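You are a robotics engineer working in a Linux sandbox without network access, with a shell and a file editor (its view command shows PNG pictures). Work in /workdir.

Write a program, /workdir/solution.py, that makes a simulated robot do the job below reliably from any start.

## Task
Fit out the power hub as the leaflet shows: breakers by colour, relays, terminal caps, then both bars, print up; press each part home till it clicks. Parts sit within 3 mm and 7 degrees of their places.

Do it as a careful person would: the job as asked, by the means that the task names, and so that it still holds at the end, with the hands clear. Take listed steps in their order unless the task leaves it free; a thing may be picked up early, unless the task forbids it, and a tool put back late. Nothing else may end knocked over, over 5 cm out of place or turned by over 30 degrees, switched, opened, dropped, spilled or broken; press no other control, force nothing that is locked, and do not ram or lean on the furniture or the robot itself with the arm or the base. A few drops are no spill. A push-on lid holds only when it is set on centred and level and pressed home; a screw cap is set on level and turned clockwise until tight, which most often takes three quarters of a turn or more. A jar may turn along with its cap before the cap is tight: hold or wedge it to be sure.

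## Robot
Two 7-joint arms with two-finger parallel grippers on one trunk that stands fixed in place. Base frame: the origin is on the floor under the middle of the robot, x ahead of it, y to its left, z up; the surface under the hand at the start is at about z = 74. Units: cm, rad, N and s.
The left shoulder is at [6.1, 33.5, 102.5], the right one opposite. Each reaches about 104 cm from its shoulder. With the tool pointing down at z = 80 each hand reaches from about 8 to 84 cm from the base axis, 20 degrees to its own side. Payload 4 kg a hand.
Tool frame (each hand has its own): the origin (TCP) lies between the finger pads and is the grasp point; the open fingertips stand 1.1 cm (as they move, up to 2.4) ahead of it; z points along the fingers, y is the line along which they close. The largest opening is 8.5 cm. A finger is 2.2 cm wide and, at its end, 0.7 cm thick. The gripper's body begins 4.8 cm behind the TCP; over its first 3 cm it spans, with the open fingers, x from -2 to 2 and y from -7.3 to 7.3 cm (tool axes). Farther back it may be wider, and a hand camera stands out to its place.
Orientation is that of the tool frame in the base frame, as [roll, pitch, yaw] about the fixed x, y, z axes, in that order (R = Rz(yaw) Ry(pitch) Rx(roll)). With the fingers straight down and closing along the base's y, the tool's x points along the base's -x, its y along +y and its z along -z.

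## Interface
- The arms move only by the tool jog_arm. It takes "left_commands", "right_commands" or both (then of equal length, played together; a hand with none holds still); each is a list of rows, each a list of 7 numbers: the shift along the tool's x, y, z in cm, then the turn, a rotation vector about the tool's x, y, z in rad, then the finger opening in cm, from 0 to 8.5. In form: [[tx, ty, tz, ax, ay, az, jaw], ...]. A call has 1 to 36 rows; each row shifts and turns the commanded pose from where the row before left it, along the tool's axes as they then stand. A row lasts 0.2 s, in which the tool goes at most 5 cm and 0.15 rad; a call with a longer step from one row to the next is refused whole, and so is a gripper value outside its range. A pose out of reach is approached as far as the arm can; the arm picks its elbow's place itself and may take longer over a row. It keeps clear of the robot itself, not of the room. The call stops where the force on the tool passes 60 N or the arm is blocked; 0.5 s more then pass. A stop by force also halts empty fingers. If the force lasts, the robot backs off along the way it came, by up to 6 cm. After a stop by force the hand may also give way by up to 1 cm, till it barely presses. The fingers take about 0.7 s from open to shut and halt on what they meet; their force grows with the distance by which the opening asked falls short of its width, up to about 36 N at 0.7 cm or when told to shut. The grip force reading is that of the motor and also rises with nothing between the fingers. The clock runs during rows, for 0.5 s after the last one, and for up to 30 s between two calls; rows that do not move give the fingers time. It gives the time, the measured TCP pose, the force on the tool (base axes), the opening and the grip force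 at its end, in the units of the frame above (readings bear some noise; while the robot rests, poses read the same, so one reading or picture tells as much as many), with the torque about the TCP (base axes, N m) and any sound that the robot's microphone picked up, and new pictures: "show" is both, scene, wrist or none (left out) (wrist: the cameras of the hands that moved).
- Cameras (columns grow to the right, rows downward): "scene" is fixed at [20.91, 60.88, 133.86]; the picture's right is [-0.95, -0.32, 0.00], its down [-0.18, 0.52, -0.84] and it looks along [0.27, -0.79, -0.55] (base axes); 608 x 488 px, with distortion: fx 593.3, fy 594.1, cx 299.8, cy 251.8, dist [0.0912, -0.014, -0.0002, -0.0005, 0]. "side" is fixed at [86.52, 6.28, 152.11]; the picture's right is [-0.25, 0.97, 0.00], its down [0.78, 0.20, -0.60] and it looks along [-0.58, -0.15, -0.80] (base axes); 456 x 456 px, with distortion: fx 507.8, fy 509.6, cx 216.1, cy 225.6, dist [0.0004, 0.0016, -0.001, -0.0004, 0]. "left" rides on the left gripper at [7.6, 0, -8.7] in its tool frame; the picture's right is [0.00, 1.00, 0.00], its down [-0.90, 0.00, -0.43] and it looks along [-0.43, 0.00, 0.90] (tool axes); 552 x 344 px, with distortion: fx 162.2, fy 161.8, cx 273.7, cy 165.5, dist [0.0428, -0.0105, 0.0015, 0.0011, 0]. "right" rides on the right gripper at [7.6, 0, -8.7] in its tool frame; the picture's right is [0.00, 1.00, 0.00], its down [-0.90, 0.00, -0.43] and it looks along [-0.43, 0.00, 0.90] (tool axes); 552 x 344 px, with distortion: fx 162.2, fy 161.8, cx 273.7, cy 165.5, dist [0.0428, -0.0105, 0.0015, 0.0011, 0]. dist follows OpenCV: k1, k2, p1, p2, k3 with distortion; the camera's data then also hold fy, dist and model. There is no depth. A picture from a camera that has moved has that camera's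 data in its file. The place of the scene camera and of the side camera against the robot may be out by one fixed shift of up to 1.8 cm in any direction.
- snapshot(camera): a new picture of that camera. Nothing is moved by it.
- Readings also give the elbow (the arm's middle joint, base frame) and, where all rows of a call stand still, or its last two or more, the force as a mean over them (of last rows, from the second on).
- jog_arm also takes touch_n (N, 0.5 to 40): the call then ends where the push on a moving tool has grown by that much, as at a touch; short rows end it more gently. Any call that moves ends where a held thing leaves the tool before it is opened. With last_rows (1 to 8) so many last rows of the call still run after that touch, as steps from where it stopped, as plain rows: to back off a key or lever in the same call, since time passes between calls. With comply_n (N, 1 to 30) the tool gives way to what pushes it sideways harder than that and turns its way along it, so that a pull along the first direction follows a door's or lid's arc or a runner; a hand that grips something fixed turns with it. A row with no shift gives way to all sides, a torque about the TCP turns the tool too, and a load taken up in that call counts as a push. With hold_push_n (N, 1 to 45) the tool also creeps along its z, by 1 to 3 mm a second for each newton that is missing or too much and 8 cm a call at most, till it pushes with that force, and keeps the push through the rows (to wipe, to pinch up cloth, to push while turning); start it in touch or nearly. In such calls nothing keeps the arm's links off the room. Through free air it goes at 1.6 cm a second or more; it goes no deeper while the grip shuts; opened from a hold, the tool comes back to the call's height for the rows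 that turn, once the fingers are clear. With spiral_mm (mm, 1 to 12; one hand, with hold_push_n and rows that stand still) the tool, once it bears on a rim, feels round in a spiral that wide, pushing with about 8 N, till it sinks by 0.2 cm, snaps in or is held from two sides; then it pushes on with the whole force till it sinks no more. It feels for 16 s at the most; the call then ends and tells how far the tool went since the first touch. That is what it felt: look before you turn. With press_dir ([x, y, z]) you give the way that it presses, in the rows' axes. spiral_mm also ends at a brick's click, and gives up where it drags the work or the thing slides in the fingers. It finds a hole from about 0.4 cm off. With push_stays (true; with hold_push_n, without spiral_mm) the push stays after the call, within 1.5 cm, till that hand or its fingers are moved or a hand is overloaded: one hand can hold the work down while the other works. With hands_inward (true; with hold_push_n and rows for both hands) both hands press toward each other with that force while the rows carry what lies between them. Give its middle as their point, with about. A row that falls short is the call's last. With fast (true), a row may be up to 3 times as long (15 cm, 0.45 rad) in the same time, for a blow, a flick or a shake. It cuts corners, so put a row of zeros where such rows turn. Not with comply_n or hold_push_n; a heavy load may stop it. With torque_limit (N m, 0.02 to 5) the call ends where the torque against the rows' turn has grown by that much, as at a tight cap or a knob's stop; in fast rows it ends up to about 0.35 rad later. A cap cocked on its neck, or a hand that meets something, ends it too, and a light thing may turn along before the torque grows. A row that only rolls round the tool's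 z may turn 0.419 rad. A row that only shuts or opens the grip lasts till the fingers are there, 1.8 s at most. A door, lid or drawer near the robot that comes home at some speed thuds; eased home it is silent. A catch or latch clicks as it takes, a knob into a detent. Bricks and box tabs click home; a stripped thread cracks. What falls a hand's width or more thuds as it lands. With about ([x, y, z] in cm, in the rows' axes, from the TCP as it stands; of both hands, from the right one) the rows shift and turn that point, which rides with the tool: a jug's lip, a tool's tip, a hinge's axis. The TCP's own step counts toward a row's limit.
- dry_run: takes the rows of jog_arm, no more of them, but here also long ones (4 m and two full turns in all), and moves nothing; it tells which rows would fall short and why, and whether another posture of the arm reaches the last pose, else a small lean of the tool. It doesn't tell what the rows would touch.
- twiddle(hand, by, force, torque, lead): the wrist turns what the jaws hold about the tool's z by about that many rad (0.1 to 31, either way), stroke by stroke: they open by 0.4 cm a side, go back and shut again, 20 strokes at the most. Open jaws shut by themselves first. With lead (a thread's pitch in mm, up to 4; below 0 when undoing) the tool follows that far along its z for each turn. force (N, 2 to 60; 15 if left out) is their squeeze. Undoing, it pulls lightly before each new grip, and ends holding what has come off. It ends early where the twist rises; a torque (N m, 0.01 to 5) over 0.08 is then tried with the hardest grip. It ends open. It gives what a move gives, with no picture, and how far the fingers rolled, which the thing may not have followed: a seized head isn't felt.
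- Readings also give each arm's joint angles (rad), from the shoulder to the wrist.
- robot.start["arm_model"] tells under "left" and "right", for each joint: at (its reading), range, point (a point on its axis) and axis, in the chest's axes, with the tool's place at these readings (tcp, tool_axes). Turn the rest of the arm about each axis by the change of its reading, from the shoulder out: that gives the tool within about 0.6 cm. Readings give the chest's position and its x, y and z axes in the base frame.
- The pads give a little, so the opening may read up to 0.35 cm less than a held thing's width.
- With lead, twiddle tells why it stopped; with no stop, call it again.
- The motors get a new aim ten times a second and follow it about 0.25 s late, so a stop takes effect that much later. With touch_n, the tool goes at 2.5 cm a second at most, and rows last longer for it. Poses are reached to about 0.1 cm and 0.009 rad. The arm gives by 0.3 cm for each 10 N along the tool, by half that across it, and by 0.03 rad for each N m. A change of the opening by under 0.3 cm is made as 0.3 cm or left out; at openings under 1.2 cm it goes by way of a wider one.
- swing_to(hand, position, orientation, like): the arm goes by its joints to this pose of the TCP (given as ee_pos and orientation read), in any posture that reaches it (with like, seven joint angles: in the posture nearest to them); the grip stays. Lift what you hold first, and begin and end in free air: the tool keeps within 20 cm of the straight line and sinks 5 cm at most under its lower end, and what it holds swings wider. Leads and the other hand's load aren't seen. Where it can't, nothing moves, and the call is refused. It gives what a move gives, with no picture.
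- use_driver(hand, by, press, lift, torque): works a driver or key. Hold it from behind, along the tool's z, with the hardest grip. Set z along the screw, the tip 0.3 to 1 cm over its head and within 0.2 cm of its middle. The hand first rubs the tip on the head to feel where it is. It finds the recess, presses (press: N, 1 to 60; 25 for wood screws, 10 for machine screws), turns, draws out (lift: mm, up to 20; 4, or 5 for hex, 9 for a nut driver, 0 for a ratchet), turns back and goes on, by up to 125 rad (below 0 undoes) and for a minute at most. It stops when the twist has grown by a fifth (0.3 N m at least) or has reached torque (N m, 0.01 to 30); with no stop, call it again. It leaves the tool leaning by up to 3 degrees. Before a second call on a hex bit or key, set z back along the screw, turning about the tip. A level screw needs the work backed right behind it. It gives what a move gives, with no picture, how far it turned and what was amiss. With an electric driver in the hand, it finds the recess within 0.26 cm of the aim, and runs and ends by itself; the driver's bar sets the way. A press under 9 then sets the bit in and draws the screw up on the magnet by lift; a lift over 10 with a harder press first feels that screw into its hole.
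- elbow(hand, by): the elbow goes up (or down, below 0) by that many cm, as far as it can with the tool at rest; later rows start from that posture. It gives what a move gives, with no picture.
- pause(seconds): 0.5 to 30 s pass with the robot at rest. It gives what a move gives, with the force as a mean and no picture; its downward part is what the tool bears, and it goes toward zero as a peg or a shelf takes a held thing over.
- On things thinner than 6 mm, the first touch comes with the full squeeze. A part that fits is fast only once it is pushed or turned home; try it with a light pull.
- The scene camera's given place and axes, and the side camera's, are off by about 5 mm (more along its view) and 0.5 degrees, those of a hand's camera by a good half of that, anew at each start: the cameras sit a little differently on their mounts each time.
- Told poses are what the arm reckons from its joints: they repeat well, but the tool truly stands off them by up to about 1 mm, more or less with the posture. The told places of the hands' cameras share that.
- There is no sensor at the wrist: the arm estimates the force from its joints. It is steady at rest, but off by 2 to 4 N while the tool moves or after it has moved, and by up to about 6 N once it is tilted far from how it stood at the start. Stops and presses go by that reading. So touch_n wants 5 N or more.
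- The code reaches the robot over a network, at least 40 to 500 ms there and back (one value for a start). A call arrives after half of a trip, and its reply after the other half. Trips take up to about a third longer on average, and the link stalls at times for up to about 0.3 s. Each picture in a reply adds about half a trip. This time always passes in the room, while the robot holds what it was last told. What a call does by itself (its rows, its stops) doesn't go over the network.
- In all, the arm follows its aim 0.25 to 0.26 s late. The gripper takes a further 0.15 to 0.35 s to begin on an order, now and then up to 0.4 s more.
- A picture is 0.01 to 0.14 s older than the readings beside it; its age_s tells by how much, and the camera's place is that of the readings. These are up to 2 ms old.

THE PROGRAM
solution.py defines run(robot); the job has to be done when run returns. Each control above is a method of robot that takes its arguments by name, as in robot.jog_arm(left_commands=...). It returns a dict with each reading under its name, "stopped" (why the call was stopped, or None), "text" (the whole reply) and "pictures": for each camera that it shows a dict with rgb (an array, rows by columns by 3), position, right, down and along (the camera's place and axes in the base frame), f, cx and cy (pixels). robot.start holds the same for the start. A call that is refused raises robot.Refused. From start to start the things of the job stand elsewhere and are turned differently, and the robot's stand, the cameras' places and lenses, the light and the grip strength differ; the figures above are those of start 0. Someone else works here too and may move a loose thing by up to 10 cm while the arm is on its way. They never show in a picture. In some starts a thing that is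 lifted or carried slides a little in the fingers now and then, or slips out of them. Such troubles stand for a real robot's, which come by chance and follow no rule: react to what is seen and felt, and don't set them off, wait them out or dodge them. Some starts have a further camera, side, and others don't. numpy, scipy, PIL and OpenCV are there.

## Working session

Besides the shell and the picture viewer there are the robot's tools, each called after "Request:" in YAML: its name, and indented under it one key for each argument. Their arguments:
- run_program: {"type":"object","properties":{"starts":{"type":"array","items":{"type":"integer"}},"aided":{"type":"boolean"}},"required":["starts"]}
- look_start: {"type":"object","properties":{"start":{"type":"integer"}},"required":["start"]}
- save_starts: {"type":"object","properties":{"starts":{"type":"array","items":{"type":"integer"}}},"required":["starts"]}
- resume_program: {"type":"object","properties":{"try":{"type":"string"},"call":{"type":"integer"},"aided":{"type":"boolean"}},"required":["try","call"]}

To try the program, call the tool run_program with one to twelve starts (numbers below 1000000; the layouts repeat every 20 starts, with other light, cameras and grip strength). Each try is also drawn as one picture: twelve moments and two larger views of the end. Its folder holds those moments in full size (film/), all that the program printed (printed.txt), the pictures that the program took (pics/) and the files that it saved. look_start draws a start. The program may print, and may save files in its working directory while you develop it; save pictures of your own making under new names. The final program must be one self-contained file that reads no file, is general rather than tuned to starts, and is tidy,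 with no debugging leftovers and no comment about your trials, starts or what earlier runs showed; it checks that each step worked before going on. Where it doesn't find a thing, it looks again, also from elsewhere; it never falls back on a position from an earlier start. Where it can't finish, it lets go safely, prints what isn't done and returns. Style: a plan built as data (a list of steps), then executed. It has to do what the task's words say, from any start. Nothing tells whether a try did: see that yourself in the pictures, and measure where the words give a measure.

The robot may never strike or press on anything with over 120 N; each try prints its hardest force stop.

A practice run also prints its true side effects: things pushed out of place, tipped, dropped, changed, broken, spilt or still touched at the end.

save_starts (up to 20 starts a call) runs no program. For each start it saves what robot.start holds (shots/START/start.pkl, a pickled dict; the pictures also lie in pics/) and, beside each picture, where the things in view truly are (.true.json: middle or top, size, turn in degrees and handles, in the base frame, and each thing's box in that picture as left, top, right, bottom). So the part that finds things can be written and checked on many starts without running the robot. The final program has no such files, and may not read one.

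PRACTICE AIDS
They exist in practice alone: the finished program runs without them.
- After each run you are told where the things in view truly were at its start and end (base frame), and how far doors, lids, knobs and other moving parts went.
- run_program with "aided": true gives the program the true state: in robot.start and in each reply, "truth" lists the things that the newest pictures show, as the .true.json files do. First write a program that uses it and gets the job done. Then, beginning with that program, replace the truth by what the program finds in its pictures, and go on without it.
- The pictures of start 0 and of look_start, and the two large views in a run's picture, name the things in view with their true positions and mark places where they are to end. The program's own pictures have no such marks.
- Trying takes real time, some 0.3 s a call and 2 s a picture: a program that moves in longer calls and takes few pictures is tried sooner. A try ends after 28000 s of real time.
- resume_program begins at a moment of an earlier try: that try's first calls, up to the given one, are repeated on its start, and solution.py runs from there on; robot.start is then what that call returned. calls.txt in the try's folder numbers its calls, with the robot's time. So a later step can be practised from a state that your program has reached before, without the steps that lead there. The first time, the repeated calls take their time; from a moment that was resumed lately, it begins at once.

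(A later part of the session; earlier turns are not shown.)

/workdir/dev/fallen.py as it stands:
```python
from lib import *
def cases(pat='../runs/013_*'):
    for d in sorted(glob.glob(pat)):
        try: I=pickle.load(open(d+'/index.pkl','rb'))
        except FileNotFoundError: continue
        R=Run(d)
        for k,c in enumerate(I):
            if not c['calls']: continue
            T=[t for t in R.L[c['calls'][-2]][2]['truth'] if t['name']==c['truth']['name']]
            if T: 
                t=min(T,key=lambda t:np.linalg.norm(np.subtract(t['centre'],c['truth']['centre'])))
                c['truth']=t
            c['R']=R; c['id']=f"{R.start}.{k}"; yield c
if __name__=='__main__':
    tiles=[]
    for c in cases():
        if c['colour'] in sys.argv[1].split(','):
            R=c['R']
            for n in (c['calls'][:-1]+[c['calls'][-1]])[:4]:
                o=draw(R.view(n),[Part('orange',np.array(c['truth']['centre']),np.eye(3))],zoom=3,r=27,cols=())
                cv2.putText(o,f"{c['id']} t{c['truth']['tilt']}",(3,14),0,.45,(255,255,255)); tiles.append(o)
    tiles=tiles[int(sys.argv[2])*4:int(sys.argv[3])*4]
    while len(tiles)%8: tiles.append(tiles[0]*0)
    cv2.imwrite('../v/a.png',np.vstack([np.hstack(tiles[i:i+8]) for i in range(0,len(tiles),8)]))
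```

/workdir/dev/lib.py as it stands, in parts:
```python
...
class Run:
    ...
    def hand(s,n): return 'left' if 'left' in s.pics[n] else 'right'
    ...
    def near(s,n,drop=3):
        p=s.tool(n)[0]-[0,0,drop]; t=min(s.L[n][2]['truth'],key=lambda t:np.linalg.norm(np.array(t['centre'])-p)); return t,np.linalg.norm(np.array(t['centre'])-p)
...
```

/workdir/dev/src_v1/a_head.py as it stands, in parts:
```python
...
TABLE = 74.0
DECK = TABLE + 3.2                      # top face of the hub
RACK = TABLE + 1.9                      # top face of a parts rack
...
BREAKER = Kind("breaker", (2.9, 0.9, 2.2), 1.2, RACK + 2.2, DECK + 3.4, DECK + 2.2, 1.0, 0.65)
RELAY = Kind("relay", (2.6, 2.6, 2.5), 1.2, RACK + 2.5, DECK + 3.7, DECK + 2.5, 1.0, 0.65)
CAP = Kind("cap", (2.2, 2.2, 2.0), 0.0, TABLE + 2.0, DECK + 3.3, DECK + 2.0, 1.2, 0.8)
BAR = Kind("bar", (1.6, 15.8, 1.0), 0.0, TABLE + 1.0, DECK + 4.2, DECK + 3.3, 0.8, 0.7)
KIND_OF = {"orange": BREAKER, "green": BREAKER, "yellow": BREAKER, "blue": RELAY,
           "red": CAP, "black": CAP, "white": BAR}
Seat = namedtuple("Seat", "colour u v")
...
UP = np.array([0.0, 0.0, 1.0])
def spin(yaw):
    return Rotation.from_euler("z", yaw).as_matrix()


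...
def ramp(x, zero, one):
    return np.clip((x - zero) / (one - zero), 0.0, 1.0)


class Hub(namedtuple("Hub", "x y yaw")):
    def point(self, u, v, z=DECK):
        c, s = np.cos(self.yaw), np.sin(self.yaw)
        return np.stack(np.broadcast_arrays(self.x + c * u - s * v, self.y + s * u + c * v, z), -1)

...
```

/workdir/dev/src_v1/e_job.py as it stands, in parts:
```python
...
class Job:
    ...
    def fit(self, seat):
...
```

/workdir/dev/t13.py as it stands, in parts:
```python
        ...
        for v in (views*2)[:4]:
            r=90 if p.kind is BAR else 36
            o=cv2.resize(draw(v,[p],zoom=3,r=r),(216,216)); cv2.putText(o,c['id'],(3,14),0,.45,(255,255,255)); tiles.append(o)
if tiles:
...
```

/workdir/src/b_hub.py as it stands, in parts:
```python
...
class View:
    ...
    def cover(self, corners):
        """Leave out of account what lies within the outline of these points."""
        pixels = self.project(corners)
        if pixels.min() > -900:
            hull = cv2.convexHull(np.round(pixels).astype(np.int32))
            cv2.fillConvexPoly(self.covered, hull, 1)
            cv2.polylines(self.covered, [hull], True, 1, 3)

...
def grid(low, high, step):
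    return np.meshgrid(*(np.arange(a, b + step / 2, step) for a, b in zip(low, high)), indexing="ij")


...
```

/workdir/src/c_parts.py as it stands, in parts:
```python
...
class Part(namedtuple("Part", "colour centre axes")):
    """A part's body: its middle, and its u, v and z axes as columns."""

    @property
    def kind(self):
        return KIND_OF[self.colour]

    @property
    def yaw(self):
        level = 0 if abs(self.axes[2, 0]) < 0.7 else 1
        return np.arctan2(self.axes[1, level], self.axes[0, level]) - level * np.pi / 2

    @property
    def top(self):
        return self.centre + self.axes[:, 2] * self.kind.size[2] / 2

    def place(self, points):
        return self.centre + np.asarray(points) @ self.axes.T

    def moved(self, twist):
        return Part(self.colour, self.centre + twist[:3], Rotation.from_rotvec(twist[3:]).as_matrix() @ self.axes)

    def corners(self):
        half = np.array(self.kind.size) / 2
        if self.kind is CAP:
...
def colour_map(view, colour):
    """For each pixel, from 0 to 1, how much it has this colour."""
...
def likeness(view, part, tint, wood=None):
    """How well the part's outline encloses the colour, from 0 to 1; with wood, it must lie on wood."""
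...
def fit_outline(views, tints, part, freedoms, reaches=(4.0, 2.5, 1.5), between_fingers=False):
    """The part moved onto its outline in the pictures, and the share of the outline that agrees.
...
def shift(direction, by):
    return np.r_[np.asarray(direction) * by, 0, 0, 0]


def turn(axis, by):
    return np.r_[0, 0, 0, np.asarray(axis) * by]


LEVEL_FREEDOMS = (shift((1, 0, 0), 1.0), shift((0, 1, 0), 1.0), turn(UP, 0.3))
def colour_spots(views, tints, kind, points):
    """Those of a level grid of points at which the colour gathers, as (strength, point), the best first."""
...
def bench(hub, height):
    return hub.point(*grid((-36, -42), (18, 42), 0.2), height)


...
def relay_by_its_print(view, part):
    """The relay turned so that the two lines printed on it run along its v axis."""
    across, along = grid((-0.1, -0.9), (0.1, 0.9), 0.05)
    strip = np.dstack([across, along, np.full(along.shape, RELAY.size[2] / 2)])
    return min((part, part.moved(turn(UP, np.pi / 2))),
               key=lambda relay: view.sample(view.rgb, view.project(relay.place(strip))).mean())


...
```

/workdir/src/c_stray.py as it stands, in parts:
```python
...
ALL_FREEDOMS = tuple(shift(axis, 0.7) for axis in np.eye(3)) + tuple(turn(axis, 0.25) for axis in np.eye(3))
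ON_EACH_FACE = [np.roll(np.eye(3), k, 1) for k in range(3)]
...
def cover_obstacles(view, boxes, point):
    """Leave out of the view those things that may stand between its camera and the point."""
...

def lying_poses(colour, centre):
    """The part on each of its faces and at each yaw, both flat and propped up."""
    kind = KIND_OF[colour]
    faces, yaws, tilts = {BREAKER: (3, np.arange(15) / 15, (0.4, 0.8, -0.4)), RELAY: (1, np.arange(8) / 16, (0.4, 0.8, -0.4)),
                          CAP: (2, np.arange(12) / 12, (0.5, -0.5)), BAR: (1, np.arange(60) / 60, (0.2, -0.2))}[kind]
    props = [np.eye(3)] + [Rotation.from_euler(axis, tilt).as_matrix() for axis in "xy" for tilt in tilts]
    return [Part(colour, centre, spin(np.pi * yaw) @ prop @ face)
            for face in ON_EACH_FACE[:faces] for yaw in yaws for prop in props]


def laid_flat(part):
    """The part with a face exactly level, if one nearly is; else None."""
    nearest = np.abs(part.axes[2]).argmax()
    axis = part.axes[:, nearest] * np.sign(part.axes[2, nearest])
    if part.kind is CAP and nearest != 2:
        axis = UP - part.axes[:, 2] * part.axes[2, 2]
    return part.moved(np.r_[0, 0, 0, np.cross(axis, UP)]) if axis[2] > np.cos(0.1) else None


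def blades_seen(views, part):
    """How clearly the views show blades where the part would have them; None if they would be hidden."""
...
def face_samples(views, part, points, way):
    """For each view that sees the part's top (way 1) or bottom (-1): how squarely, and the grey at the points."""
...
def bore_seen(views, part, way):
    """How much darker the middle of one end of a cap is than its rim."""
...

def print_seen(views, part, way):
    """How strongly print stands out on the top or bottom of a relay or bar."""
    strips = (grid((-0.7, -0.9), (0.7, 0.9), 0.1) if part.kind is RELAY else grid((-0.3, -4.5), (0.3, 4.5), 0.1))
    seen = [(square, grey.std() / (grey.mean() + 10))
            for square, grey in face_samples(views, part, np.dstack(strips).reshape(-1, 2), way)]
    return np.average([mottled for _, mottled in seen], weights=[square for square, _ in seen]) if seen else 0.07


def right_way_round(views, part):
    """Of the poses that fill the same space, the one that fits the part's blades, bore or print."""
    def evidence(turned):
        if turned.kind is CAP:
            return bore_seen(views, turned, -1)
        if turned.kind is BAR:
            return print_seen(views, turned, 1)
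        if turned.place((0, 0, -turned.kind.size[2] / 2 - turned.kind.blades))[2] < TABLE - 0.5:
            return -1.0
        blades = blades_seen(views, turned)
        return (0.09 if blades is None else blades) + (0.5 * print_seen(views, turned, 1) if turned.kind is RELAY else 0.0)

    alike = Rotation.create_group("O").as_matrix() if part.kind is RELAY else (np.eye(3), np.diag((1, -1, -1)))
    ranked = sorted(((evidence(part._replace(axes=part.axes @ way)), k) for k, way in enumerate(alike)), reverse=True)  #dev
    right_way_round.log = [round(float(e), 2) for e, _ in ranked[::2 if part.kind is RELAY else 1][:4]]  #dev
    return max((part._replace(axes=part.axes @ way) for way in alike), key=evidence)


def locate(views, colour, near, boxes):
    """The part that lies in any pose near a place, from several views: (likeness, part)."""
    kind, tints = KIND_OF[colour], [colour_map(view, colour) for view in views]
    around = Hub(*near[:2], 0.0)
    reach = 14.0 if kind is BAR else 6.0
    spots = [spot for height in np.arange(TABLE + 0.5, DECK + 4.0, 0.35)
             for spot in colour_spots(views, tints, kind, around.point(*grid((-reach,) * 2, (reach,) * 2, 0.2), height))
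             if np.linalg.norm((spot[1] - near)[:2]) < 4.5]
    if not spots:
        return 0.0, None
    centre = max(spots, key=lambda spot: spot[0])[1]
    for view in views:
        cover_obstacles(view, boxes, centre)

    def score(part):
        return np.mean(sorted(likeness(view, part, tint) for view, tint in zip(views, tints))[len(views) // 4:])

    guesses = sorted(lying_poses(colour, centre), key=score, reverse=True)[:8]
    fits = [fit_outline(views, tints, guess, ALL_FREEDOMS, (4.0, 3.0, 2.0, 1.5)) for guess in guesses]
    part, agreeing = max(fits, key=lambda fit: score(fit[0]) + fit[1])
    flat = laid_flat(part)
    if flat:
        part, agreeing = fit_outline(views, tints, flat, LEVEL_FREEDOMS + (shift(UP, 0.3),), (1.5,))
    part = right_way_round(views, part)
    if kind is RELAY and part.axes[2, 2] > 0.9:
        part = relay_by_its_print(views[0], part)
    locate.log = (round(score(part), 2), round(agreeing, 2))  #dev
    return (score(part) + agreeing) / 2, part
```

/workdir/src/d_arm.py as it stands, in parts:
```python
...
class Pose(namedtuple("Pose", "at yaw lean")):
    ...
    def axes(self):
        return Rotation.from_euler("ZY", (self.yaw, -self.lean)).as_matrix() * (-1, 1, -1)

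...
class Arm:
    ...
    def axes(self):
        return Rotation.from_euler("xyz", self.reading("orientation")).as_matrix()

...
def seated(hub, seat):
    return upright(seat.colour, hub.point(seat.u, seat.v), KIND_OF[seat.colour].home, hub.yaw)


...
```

View /workdir/v/a.png

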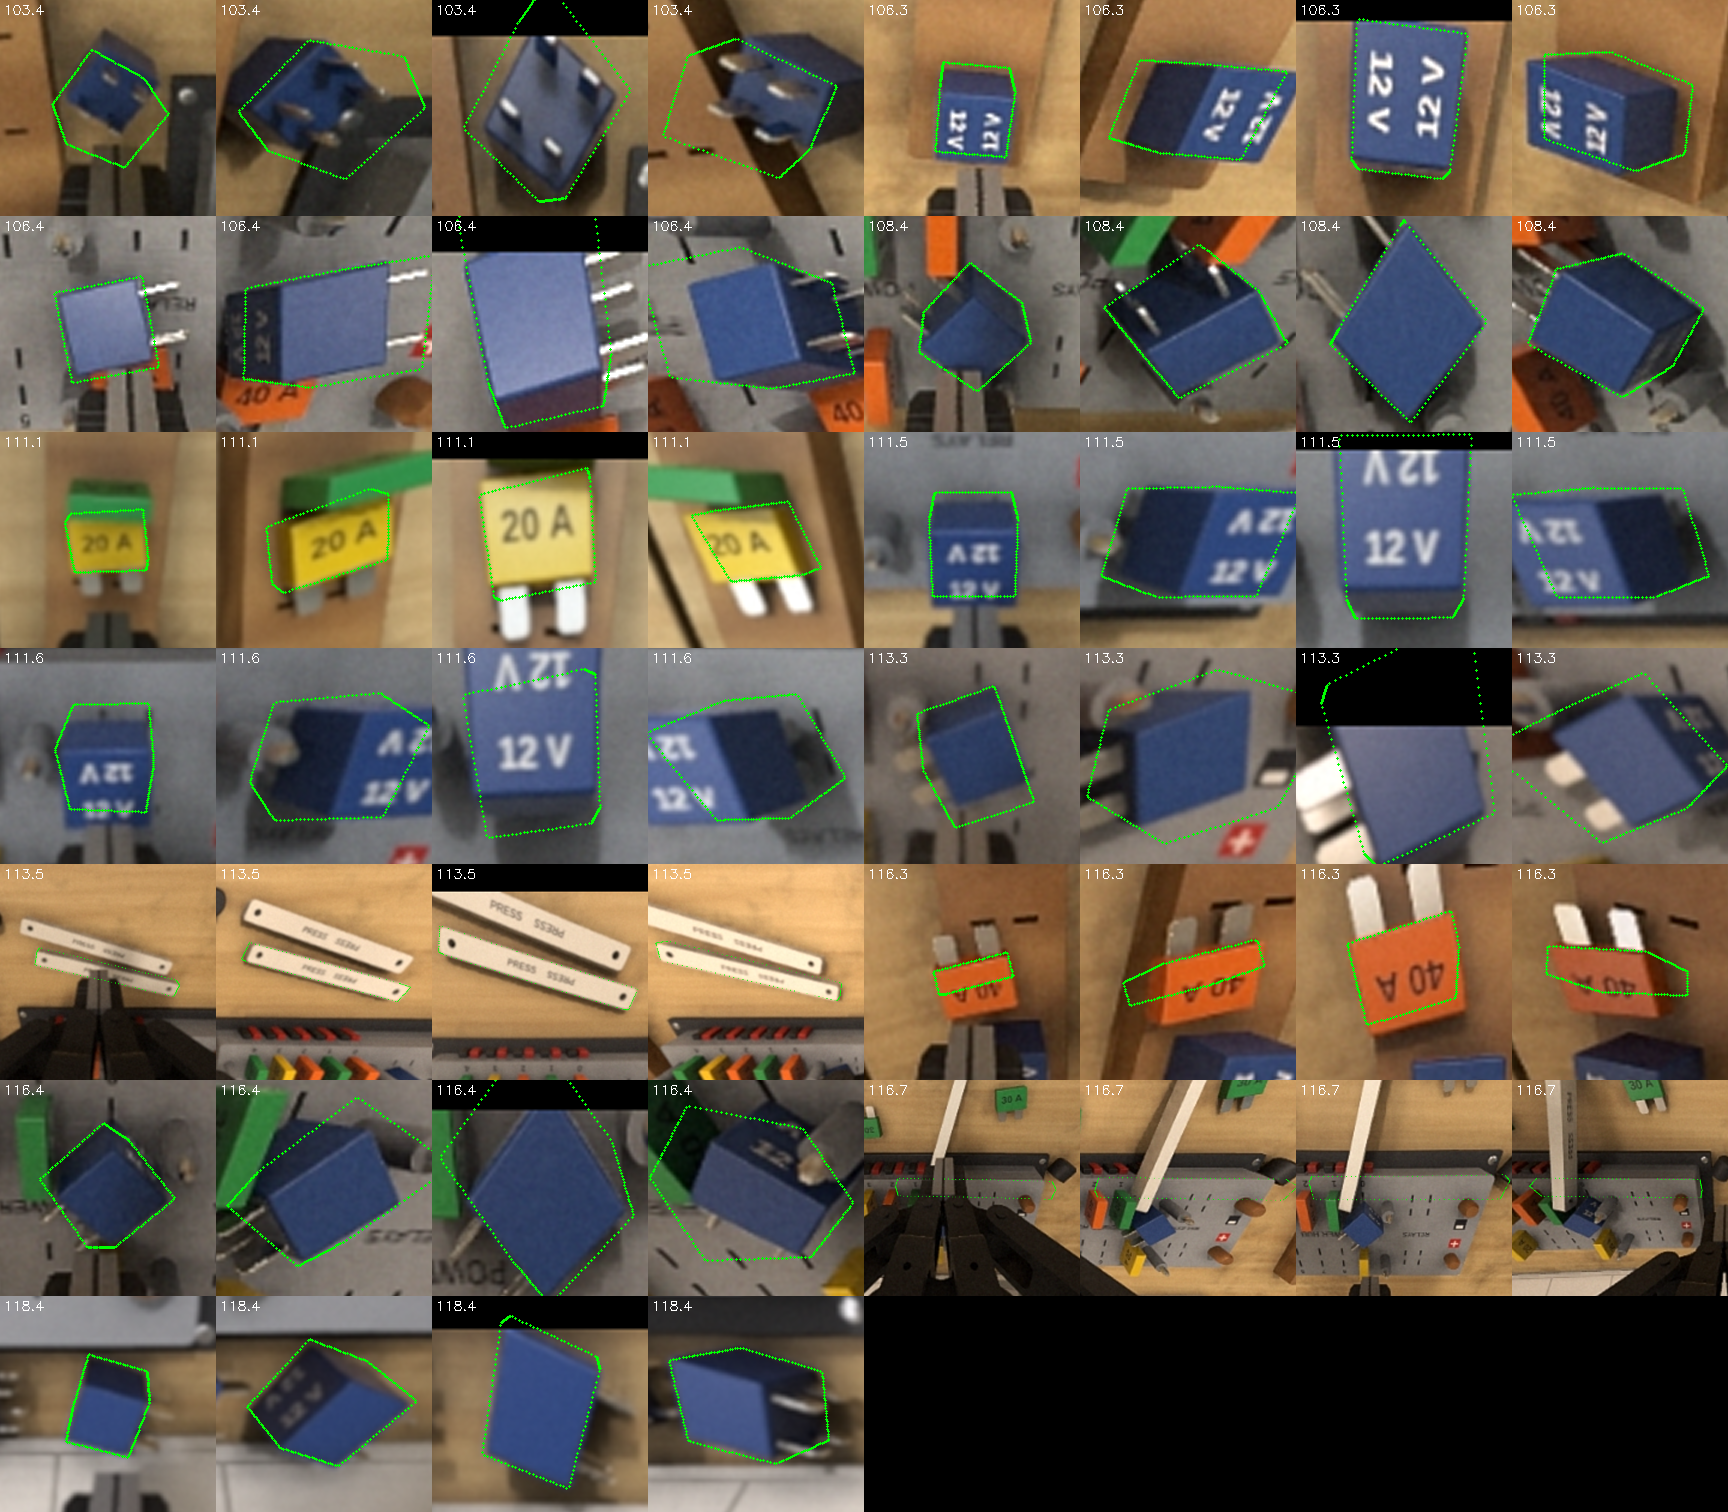

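```bash
cd /workdir; python3 - <<'E'
p='src/c_stray.py'; s=open(p).read()
a=s.index('def lying_poses'); b=s.index('def laid_flat')
s=s[:a]+'''def lying_poses(colour, centre, tilts=()):
    """The part on each of its faces and at each yaw: flat, and propped up by the tilts."""
    faces, yaws = {BREAKER: (3, np.arange(15) / 15), RELAY: (1, np.arange(8) / 16),
                   CAP: (2, np.arange(12) / 12), BAR: (1, np.arange(60) / 60)}[KIND_OF[colour]]
    props = [np.eye(3)] + [Rotation.from_euler(axis, tilt).as_matrix() for axis in "xy" for tilt in tilts]
    return [Part(colour, centre, spin(np.pi * yaw) @ prop @ face)
            for face in ON_EACH_FACE[:faces] for yaw in yaws for prop in props]


def climb(part, score):
    """The part shifted and turned, step by step, as long as its score rises."""
    best, turn_by = score(part), 0.04 if part.kind is BAR else 0.15
    for size in (1.0, 0.5):
        for _ in range(5):
            before = best
            steps = [shift(axis, 0.4) for axis in np.eye(3)] + [turn(axis, turn_by) for axis in part.axes.T]
            for step in steps:
                for way in (size, -size):
                    moved = part.moved(way * step)
                    rating = score(moved)
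                    if rating > best:
                        best, part = rating, moved
                        break
            if best == before:
                break
    return part


'''+s[b:]
a=s.index('def locate')
s=s[:a]+'''def locate(views, colour, near, boxes):
    """The part that lies in any pose near a place, from several views: (likeness, part)."""
    kind, tints = KIND_OF[colour], [colour_map(view, colour) for view in views]
    reach = 14.0 if kind is BAR else 7.0
    u, v = grid((-reach,) * 2, (reach,) * 2, 0.2)
    spots = []
    for height in np.arange(TABLE + 0.5, DECK + 4.0, 0.5):
        level = colour_spots(views, tints, kind, Hub(*near[:2], 0.0).point(u, v, height))
        spots += [spot for spot in level if np.linalg.norm((spot[1] - near)[:2]) < 4.5][:1]
    if not spots:
        return 0.0, None
    centres = [centre for _, centre in sorted(spots, key=lambda spot: -spot[0])[:6]]
    for view in views:
        cover_obstacles(view, boxes, centres[0])

    def score(part):
        return np.mean([likeness(view, part, tint) for view, tint in zip(views, tints)])

    guesses = sorted((max(lying_poses(colour, centre), key=score) for centre in centres), key=score, reverse=True)[:3]
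    guesses = [climb(guess, score) for guess in guesses]
    tilts = (0.2, -0.2) if kind is BAR else (0.4, 0.8, -0.4)
    propped = sorted(lying_poses(colour, max(guesses, key=score).centre, tilts), key=score, reverse=True)[:4]
    guesses += [climb(guess, score) for guess in propped]
    fits = [fit_outline(views, tints, guess, ALL_FREEDOMS, (3.0, 2.0, 1.5)) for guess in guesses]
    part, agreeing = max(fits, key=lambda fit: score(fit[0]) + fit[1])
    flat = laid_flat(part)
    if flat:
        part, agreeing = fit_outline(views, tints, flat, LEVEL_FREEDOMS + (shift(UP, 0.3),), (1.5,))
    part = right_way_round(views, part)
    if kind is RELAY and part.axes[2, 2] > 0.9:
        part = relay_by_its_print(views[0], part)
    locate.log = f"{score(part):.2f} {agreeing:.2f}"  #dev
    return (score(part) + agreeing) / 2, part
'''
s=s.replace('''        return (0.09 if blades is None else blades) + (0.5 * print_seen(views, turned, 1) if turned.kind is RELAY else 0.0)
''','''        marked = sum(min(print_seen(views, turned, way), 0.25) for way in (1, -1)) if turned.kind is RELAY else 0.0
        return (0.09 if blades is None else blades) + marked
''')
s=s.replace("return part.moved(np.r_[0, 0, 0, np.cross(axis, UP)]) if axis[2] > np.cos(0.1) else None","return part.moved(turn(np.cross(axis, UP), 1.0)) if axis[2] > np.cos(0.12) else None")
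s=s.replace("ranked[::2 if part.kind is RELAY else 1][:4]]","ranked[::2 if part.kind is RELAY else 1][:5]]")
open(p,'w').write(s)
E
cd dev; sed -i 's/r=90 if p.kind is BAR else 36/r=90 if p.kind is BAR else 40/; s/(216,216)/(160,160)/' t13.py; python3 t13.py orange,green,yellow,blue,red,black,white | grep -E "BAD|blu|NONE|whi|bla"
```

```text
103.4 blu 0.62 0.62 [ 0.08  0.01 -0.08] tilt 180/180 [0.53, 0.49, 0.28, 0.25, 0.24] 1.5s 
103.5 blu 0.70 0.67 [ 0.01 -0.08 -0.01] tilt 90/90 [0.54, 0.41, 0.33, 0.26, 0.14] 1.5s 
103.7 bla 0.78 0.67 [-0.02 -0.01  0.15] tilt 180/180 [0.87, 0.2] 2.6s 
103.8 whi 0.83 0.85 [ 0.05 -0.   -0.  ] tilt 0/0 [0.14, 0.07] 6.2s 
106.3 blu 0.84 0.87 [-0.02 -0.03  1.13] tilt 180/0 [0.42, 0.41, 0.41, 0.41, 0.15] 1.5s BAD
106.4 blu 0.83 0.66 [ 0.05 -0.02 -0.01] tilt 93/90 [0.7, 0.64, 0.47, 0.45, 0.2] 1.6s 
106.6 bla 0.85 0.76 [ 0.02 -0.    0.22] tilt 180/180 [0.84, 0.2] 2.2s 
106.7 whi 0.84 0.82 [ 0.03 -0.02 -0.03] tilt 0/0 [0.15, 0.07] 5.4s 
108.3 blu 0.74 0.77 [-0.07 -0.02 -0.03] tilt 90/90 [0.52, 0.36, 0.31, 0.24, 0.18] 1.3s 
108.4 blu 0.88 0.68 [ 0.07  0.06 -0.02] tilt 90/90 [0.53, 0.5, 0.39, 0.35, 0.2] 1.5s 
108.6 bla 0.81 0.68 [0.02 0.02 0.13] tilt 180/180 [0.87, 0.2] 2.6s 
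108.7 whi 0.88 0.87 [-0.    0.02 -0.02] tilt 0/0 [0.18, 0.07] 7.8s 
111.5 blu 0.84 0.65 [ 0.06 -0.02  1.11] tilt 180/0 [0.42, 0.41, 0.41, 0.37, 0.14] 1.6s BAD
111.6 blu 0.86 0.58 [ 0.09 -0.01  1.06] tilt 180/0 [0.42, 0.4, 0.4, 0.38, 0.13] 1.4s BAD
111.7 bla 0.80 0.70 [-0.03 -0.01 -0.15] tilt 0/0 [0.2, -0.05] 2.3s 
111.8 whi 0.88 0.66 [ 0.05 -0.06  0.02] tilt 0/0 [0.12, 0.07] 5.8s 
113.2 blu 0.76 0.59 [ 0.04  0.04 -0.05] tilt 90/90 [0.56, 0.28, 0.25, 0.23, 0.17] 1.2s 
113.3 blu 0.82 0.56 [ 0.08 -0.02 -0.07] tilt 90/90 [0.73, 0.54, 0.51, 0.51, 0.27] 1.4s 
113.5 whi 0.69 0.90 [3.22 1.07 0.03] tilt 0/0 [0.1, 0.07] 5.0s BAD
116.2 green NONE
116.4 blu 0.84 0.66 [ 0.01 -0.01 -0.06] tilt 90/90 [0.64, 0.62, 0.51, 0.49, 0.37] 1.4s 
116.6 bla 0.75 0.68 [ 0.05 -0.07 -0.04] tilt 90/90 [0.48, 0.2] 2.7s 
116.7 whi 0.59 0.52 [-1.62  0.44 -0.34] tilt 29/86 [0.15, 0.07] 6.3s BAD
116.8 whi 0.88 0.83 [-0.03  0.01 -0.02] tilt 0/0 [0.13, 0.07] 5.3s 
118.3 blu 0.79 0.65 [ 0.06  0.   -0.08] tilt 90/90 [0.68, 0.63, 0.49, 0.48, 0.18] 1.3s 
118.4 blu 0.76 0.60 [-0.03 -0.    0.  ] tilt 90/90 [0.63, 0.58, 0.5, 0.5, 0.18] 1.3s 
118.6 bla 0.85 0.78 [-0.03 -0.08 -0.04] tilt 90/90 [0.59, 0.17] 2.3s 
118.7 whi 0.87 0.65 [-0.02 -0.01 -0.01] tilt 0/0 [0.2, 0.07] 6.6s 
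```

```bash
cd /workdir; python3 - <<'E'
p='src/c_stray.py'; s=open(p).read()
a=s.index('def print_seen'); b=s.index('def locate')
s=s[:a]+'''def print_seen(views, part, way):
    """How mottled the top or bottom of a relay or bar is, and how far all views agree on the pattern."""
    strip = grid((-0.9, -0.9), (0.9, 0.9), 0.1) if part.kind is RELAY else grid((-0.3, -4.5), (0.3, 4.5), 0.1)
    seen = list(face_samples(views, part, np.dstack(strip).reshape(-1, 2), way))
    if not seen:
        return 0.07, 0.0
    weights, greys = [square for square, _ in seen], np.array([grey / (grey.mean() + 10) for _, grey in seen])
    mottled = np.average(greys.std(1), weights=weights)
    return mottled, np.average(greys, 0, weights).std() / (mottled + 0.02) * (len(seen) >= 3)


def right_way_round(views, part):
    """Of the poses that fill the same space, the one that fits the part's blades, bore or print."""
    def evidence(turned):
        kind = turned.kind
        if kind is CAP:
            return bore_seen(views, turned, -1)
        if kind is BAR:
            return print_seen(views, turned, 1)[0]
        if turned.place((0, 0, -kind.size[2] / 2 - kind.blades))[2] < TABLE - 0.5:
            return -1.0
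        blades = blades_seen(views, turned)
        (top, flat), (bottom, _) = (print_seen(views, turned, way) if kind is RELAY else (0, 0) for way in (1, -1))
        if kind is RELAY and abs(turned.axes[2, 2]) > 0.9 and turned.axes[2, 2] > 0: right_way_round.flat = (round(top, 2), round(flat, 2))  #dev
        return (0.09 if blades is None else blades) + min(top, 0.25) + min(bottom, 0.25) + 0.3 * ramp(flat, 0.72, 0.85)

    alike = Rotation.create_group("O").as_matrix() if part.kind is RELAY else (np.eye(3), np.diag((1, -1, -1)))
    ranked = sorted(((evidence(part._replace(axes=part.axes @ way)), k) for k, way in enumerate(alike)), reverse=True)  #dev
    right_way_round.log = [round(float(e), 2) for e, _ in ranked[::2 if part.kind is RELAY else 1][:5]], getattr(right_way_round, "flat", 0) if part.kind is RELAY else ""  #dev
    return max((part._replace(axes=part.axes @ way) for way in alike), key=evidence)


'''+s[b:]
s=s.replace("BAR: (1, np.arange(60) / 60)}","BAR: (2, np.arange(45) / 45)}")
s=s.replace("tilts = (0.2, -0.2) if kind is BAR else (0.4, 0.8, -0.4)","tilts = (0.3, -0.3) if kind is BAR else (0.4, 0.8, -0.4)")
s=s.replace('''    part = right_way_round(views, part)
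''','''    part = right_way_round(views, part)
    for level in (TABLE, RACK, DECK):
        if flat and abs(part.foot - level) < 0.3:
            part = part.moved(shift(UP, level - part.foot))
''')
open(p,'w').write(s)
p='src/c_parts.py'; s=open(p).read()
s=s.replace('''    def place(self, points):
        return self.centre + np.asarray(points) @ self.axes.T

    def moved''','''    @property
    def foot(self):
        """Height of the part's lowest point."""
        tips = 0.6 * self.corners() * (1, 1, 0) - (0, 0, self.kind.size[2] / 2 + self.kind.blades)
        return self.place(np.r_[self.corners(), tips])[:, 2].min()

    @property
    def stands(self):
        return self.axes[2, 2] > 0.995

    def place(self, points):
        return self.centre + np.asarray(points) @ self.axes.T

    def moved''')
open(p,'w').write(s)
E
cd dev; python3 t13.py blue,black,116.7 | sed 's/np.float64//g'
cat > t14.py <<'E'
from fallen import *
for c in cases():
    R=c['R']; t=c['truth']; n=c['calls'][-1]; v=R.view(n); hub=R.cal[R.hand(n)][2]; tc=np.array(t['centre']); kind=KIND_OF[c['colour']]
    known=[seated(hub,Seat(*s)) for s in c['fitted']]+[p for p in (Part(*x) for x in c['loose']) if np.linalg.norm(p.centre-tc)>1.5]
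    for p in known:
        if p.colour==c['colour']: v.cover(p.place(p.corners()))
    sp=colour_spots([v],[colour_map(v,c['colour'])],kind,bench(hub,76.3))
    d=[np.linalg.norm((p-tc)[:2]) for s,p in sp]
    k=int(np.argmin(d)) if d else -1
    print(c['id'],c['colour'][:3],f'rank {k} d {d[k]:.1f} s {sp[k][0]:.1f}' if d else 'none','others',' '.join(f'{s:.1f}@{np.linalg.norm((p-tc)[:2]):.0f}' for j,(s,p) in enumerate(sp[:7]) if j!=k and np.linalg.norm((p-tc)[:2])<25))
E
python3 t14.py
```

```text
103.4 blu 0.62 0.63 [0.08 0.01 0.05] tilt 180/180 ([0.52, 0.51, 0.33, 0.31, 0.28], 0) 1.5s 
103.5 blu 0.72 0.54 [ 0.19 -0.11 -0.16] tilt 80/90 ([0.42, 0.35, 0.18, 0.17, 0.17], 0) 1.4s BAD
103.7 bla 0.77 0.67 [-0.01 -0.01  0.  ] tilt 180/180 ([0.88, 0.2], '') 2.3s 
106.3 blu 0.84 0.88 [-0.02 -0.03 -0.07] tilt 0/0 ([0.65, 0.65, 0.42, 0.41, 0.15], ((0.33), (0.82))) 1.4s 
106.4 blu 0.83 0.67 [ 0.05 -0.02 -0.01] tilt 93/90 ([0.71, 0.64, 0.47, 0.46, 0.2], ((0.04), (0.3))) 1.5s 
106.6 bla 0.84 0.75 [ 0.02 -0.    0.  ] tilt 180/180 ([0.84, 0.2], '') 2.3s 
108.3 blu 0.74 0.78 [-0.06 -0.02  0.  ] tilt 90/90 ([0.52, 0.44, 0.32, 0.31, 0.18], ((0.04), (0.3))) 1.3s 
108.4 blu 0.89 0.69 [0.07 0.06 0.  ] tilt 90/90 ([0.52, 0.51, 0.39, 0.35, 0.18], ((0.02), (0.34))) 1.6s 
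108.6 bla 0.81 0.68 [0.02 0.02 0.  ] tilt 180/180 ([0.88, 0.2], '') 2.9s 
111.5 blu 0.84 0.65 [ 0.07 -0.02  1.11] tilt 180/0 ([0.42, 0.41, 0.41, 0.37, 0.14], ((0.27), (0.71))) 1.5s BAD
111.6 blu 0.86 0.58 [ 0.1  -0.   -0.05] tilt 0/0 ([0.54, 0.54, 0.42, 0.38, 0.14], ((0.24), (0.78))) 1.6s 
111.7 bla 0.80 0.70 [-0.03 -0.01  0.  ] tilt 0/0 ([0.2, -0.06], '') 2.6s 
113.2 blu 0.76 0.60 [0.02 0.05 0.  ] tilt 90/90 ([0.56, 0.28, 0.25, 0.23, 0.18], ((0.24), (0.78))) 1.4s 
113.3 blu 0.83 0.59 [ 0.08 -0.02  0.  ] tilt 90/90 ([0.73, 0.54, 0.52, 0.52, 0.28], ((0.12), (0.7))) 1.5s 
116.4 blu 0.85 0.67 [ 0.02 -0.01  0.  ] tilt 90/90 ([0.63, 0.62, 0.51, 0.48, 0.38], ((0.04), (0.51))) 1.5s 
116.6 bla 0.75 0.65 [ 0.06 -0.06 -0.01] tilt 90/90 ([0.48, 0.2], '') 2.9s 
116.7 whi 0.51 0.83 [-1.53  0.45 -0.36] tilt 87/86 ([0.16, 0.03], '') 7.8s BAD
118.3 blu 0.78 0.65 [0.06 0.   0.  ] tilt 90/90 ([0.69, 0.65, 0.5, 0.49, 0.18], ((0.04), (0.51))) 1.3s 
118.4 blu 0.76 0.59 [-0.01 -0.01  0.  ] tilt 90/90 ([0.65, 0.6, 0.51, 0.5, 0.2], ((0.04), (0.51))) 1.3s 
118.6 bla 0.85 0.78 [-0.01 -0.08 -0.06] tilt 95/90 ([0.57, 0.11], '') 2.9s 
103.0 yel rank 0 d 0.7 s 3.9 others 
103.1 yel rank 0 d 0.9 s 3.9 others 3.8@19
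103.2 gre rank 0 d 0.5 s 3.8 others 
103.3 ora rank 0 d 0.5 s 3.8 others 1.0@23
103.4 blu rank 0 d 0.2 s 3.9 others 
103.5 blu rank 0 d 0.5 s 3.9 others 
103.6 red rank 0 d 0.4 s 3.9 others 2.2@5 0.8@12 0.8@15 0.7@10 0.5@7
103.7 bla rank 0 d 0.1 s 3.9 others 3.2@17 3.0@24 2.8@9 2.7@15 2.6@17 2.6@8
103.8 whi rank 2 d 0.1 s 0.8 others 0.9@7 0.9@8 0.7@12 0.7@5 0.7@7 0.7@3
106.0 ora rank 0 d 0.8 s 2.4 others 
106.1 yel rank 0 d 0.6 s 3.9 others 
106.2 gre rank 0 d 0.8 s 3.8 others 
106.3 blu rank 0 d 0.5 s 3.8 others 
106.4 blu rank 0 d 1.2 s 3.7 others 3.5@17
106.5 red rank 0 d 0.1 s 3.5 others 
106.6 bla rank 0 d 0.5 s 3.9 others 2.3@19 2.1@19 2.1@20 1.9@22 1.6@20 1.5@14
106.7 whi rank 0 d 0.8 s 2.1 others 1.6@9 1.3@10 1.3@12 1.2@8 1.2@18 1.2@10
108.0 yel rank 0 d 0.8 s 3.7 others 
108.1 gre rank 0 d 0.4 s 3.4 others 
108.2 ora rank 0 d 0.8 s 3.9 others 
108.3 blu rank 0 d 0.2 s 3.7 others 
108.4 blu rank 1 d 2.3 s 3.2 others 3.8@18
108.5 red rank 0 d 0.2 s 3.8 others 
108.6 bla rank 0 d 0.1 s 3.8 others 3.2@16 3.0@10 2.6@9 2.5@17 2.5@14 2.4@7
108.7 whi rank 3 d 0.8 s 1.5 others 1.5@3 1.5@18 1.5@7 1.4@11
111.0 gre rank 0 d 0.5 s 3.3 others 
111.1 yel rank 0 d 0.5 s 3.8 others 
111.2 gre rank 0 d 0.4 s 3.9 others 
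111.3 gre rank 0 d 1.0 s 3.5 others 3.1@2
111.4 ora rank 0 d 0.6 s 3.8 others 0.8@17
111.5 blu rank 0 d 1.5 s 3.2 others 
111.6 blu rank 0 d 0.8 s 3.3 others 3.1@7
111.7 bla rank 0 d 0.1 s 3.7 others 3.1@15 3.1@21 3.0@22 2.5@12 2.5@16
111.8 whi rank 0 d 0.4 s 2.1 others 1.5@12 1.5@10 1.3@11 1.1@14 1.1@16 1.1@14
113.0 ora rank 0 d 0.3 s 3.4 others 
113.1 yel rank 0 d 0.3 s 3.6 others 
113.2 blu rank 0 d 0.7 s 3.9 others 
113.3 blu rank 0 d 0.3 s 3.4 others 
113.4 red rank 0 d 0.4 s 3.5 others 2.2@21 2.1@19 2.0@17 1.8@13 1.7@15
113.5 whi rank 0 d 0.5 s 2.1 others 1.2@20 1.1@22
116.0 ora rank 0 d 0.5 s 3.8 others 
116.1 gre rank 0 d 0.7 s 3.8 others 
116.2 gre rank 1 d 8.9 s 3.8 others 3.9@14
116.3 ora rank 0 d 0.8 s 3.8 others 
116.4 blu rank 0 d 1.7 s 3.3 others 
116.5 red rank 0 d 0.5 s 3.5 others 
116.6 bla rank 2 d 0.3 s 3.0 others 3.3@25 3.0@6 2.8@14 2.8@11 2.8@7
116.7 whi rank 0 d 1.1 s 1.8 others 1.2@7 1.2@8 1.1@7 1.1@11
116.8 whi rank 0 d 0.7 s 2.0 others 0.4@10
118.0 yel rank 0 d 0.6 s 3.7 others 
118.1 gre rank 0 d 0.8 s 3.9 others 
118.2 ora rank 0 d 1.3 s 3.8 others 
118.3 blu rank 0 d 0.4 s 3.7 others 2.5@20 2.0@17 1.4@13
118.4 blu rank 0 d 0.6 s 3.8 others 3.8@6 3.2@15 2.1@12 1.4@19
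118.5 red rank 0 d 0.1 s 3.7 others 2.3@16 1.3@23 1.3@16 1.2@21 1.1@19
118.6 bla rank 0 d 0.1 s 3.9 others 3.2@16 2.8@19 2.6@16
118.7 whi rank 0 d 0.6 s 2.1 others 1.6@11 1.4@9 1.2@9 0.9@17 0.9@17 0.9@17
```

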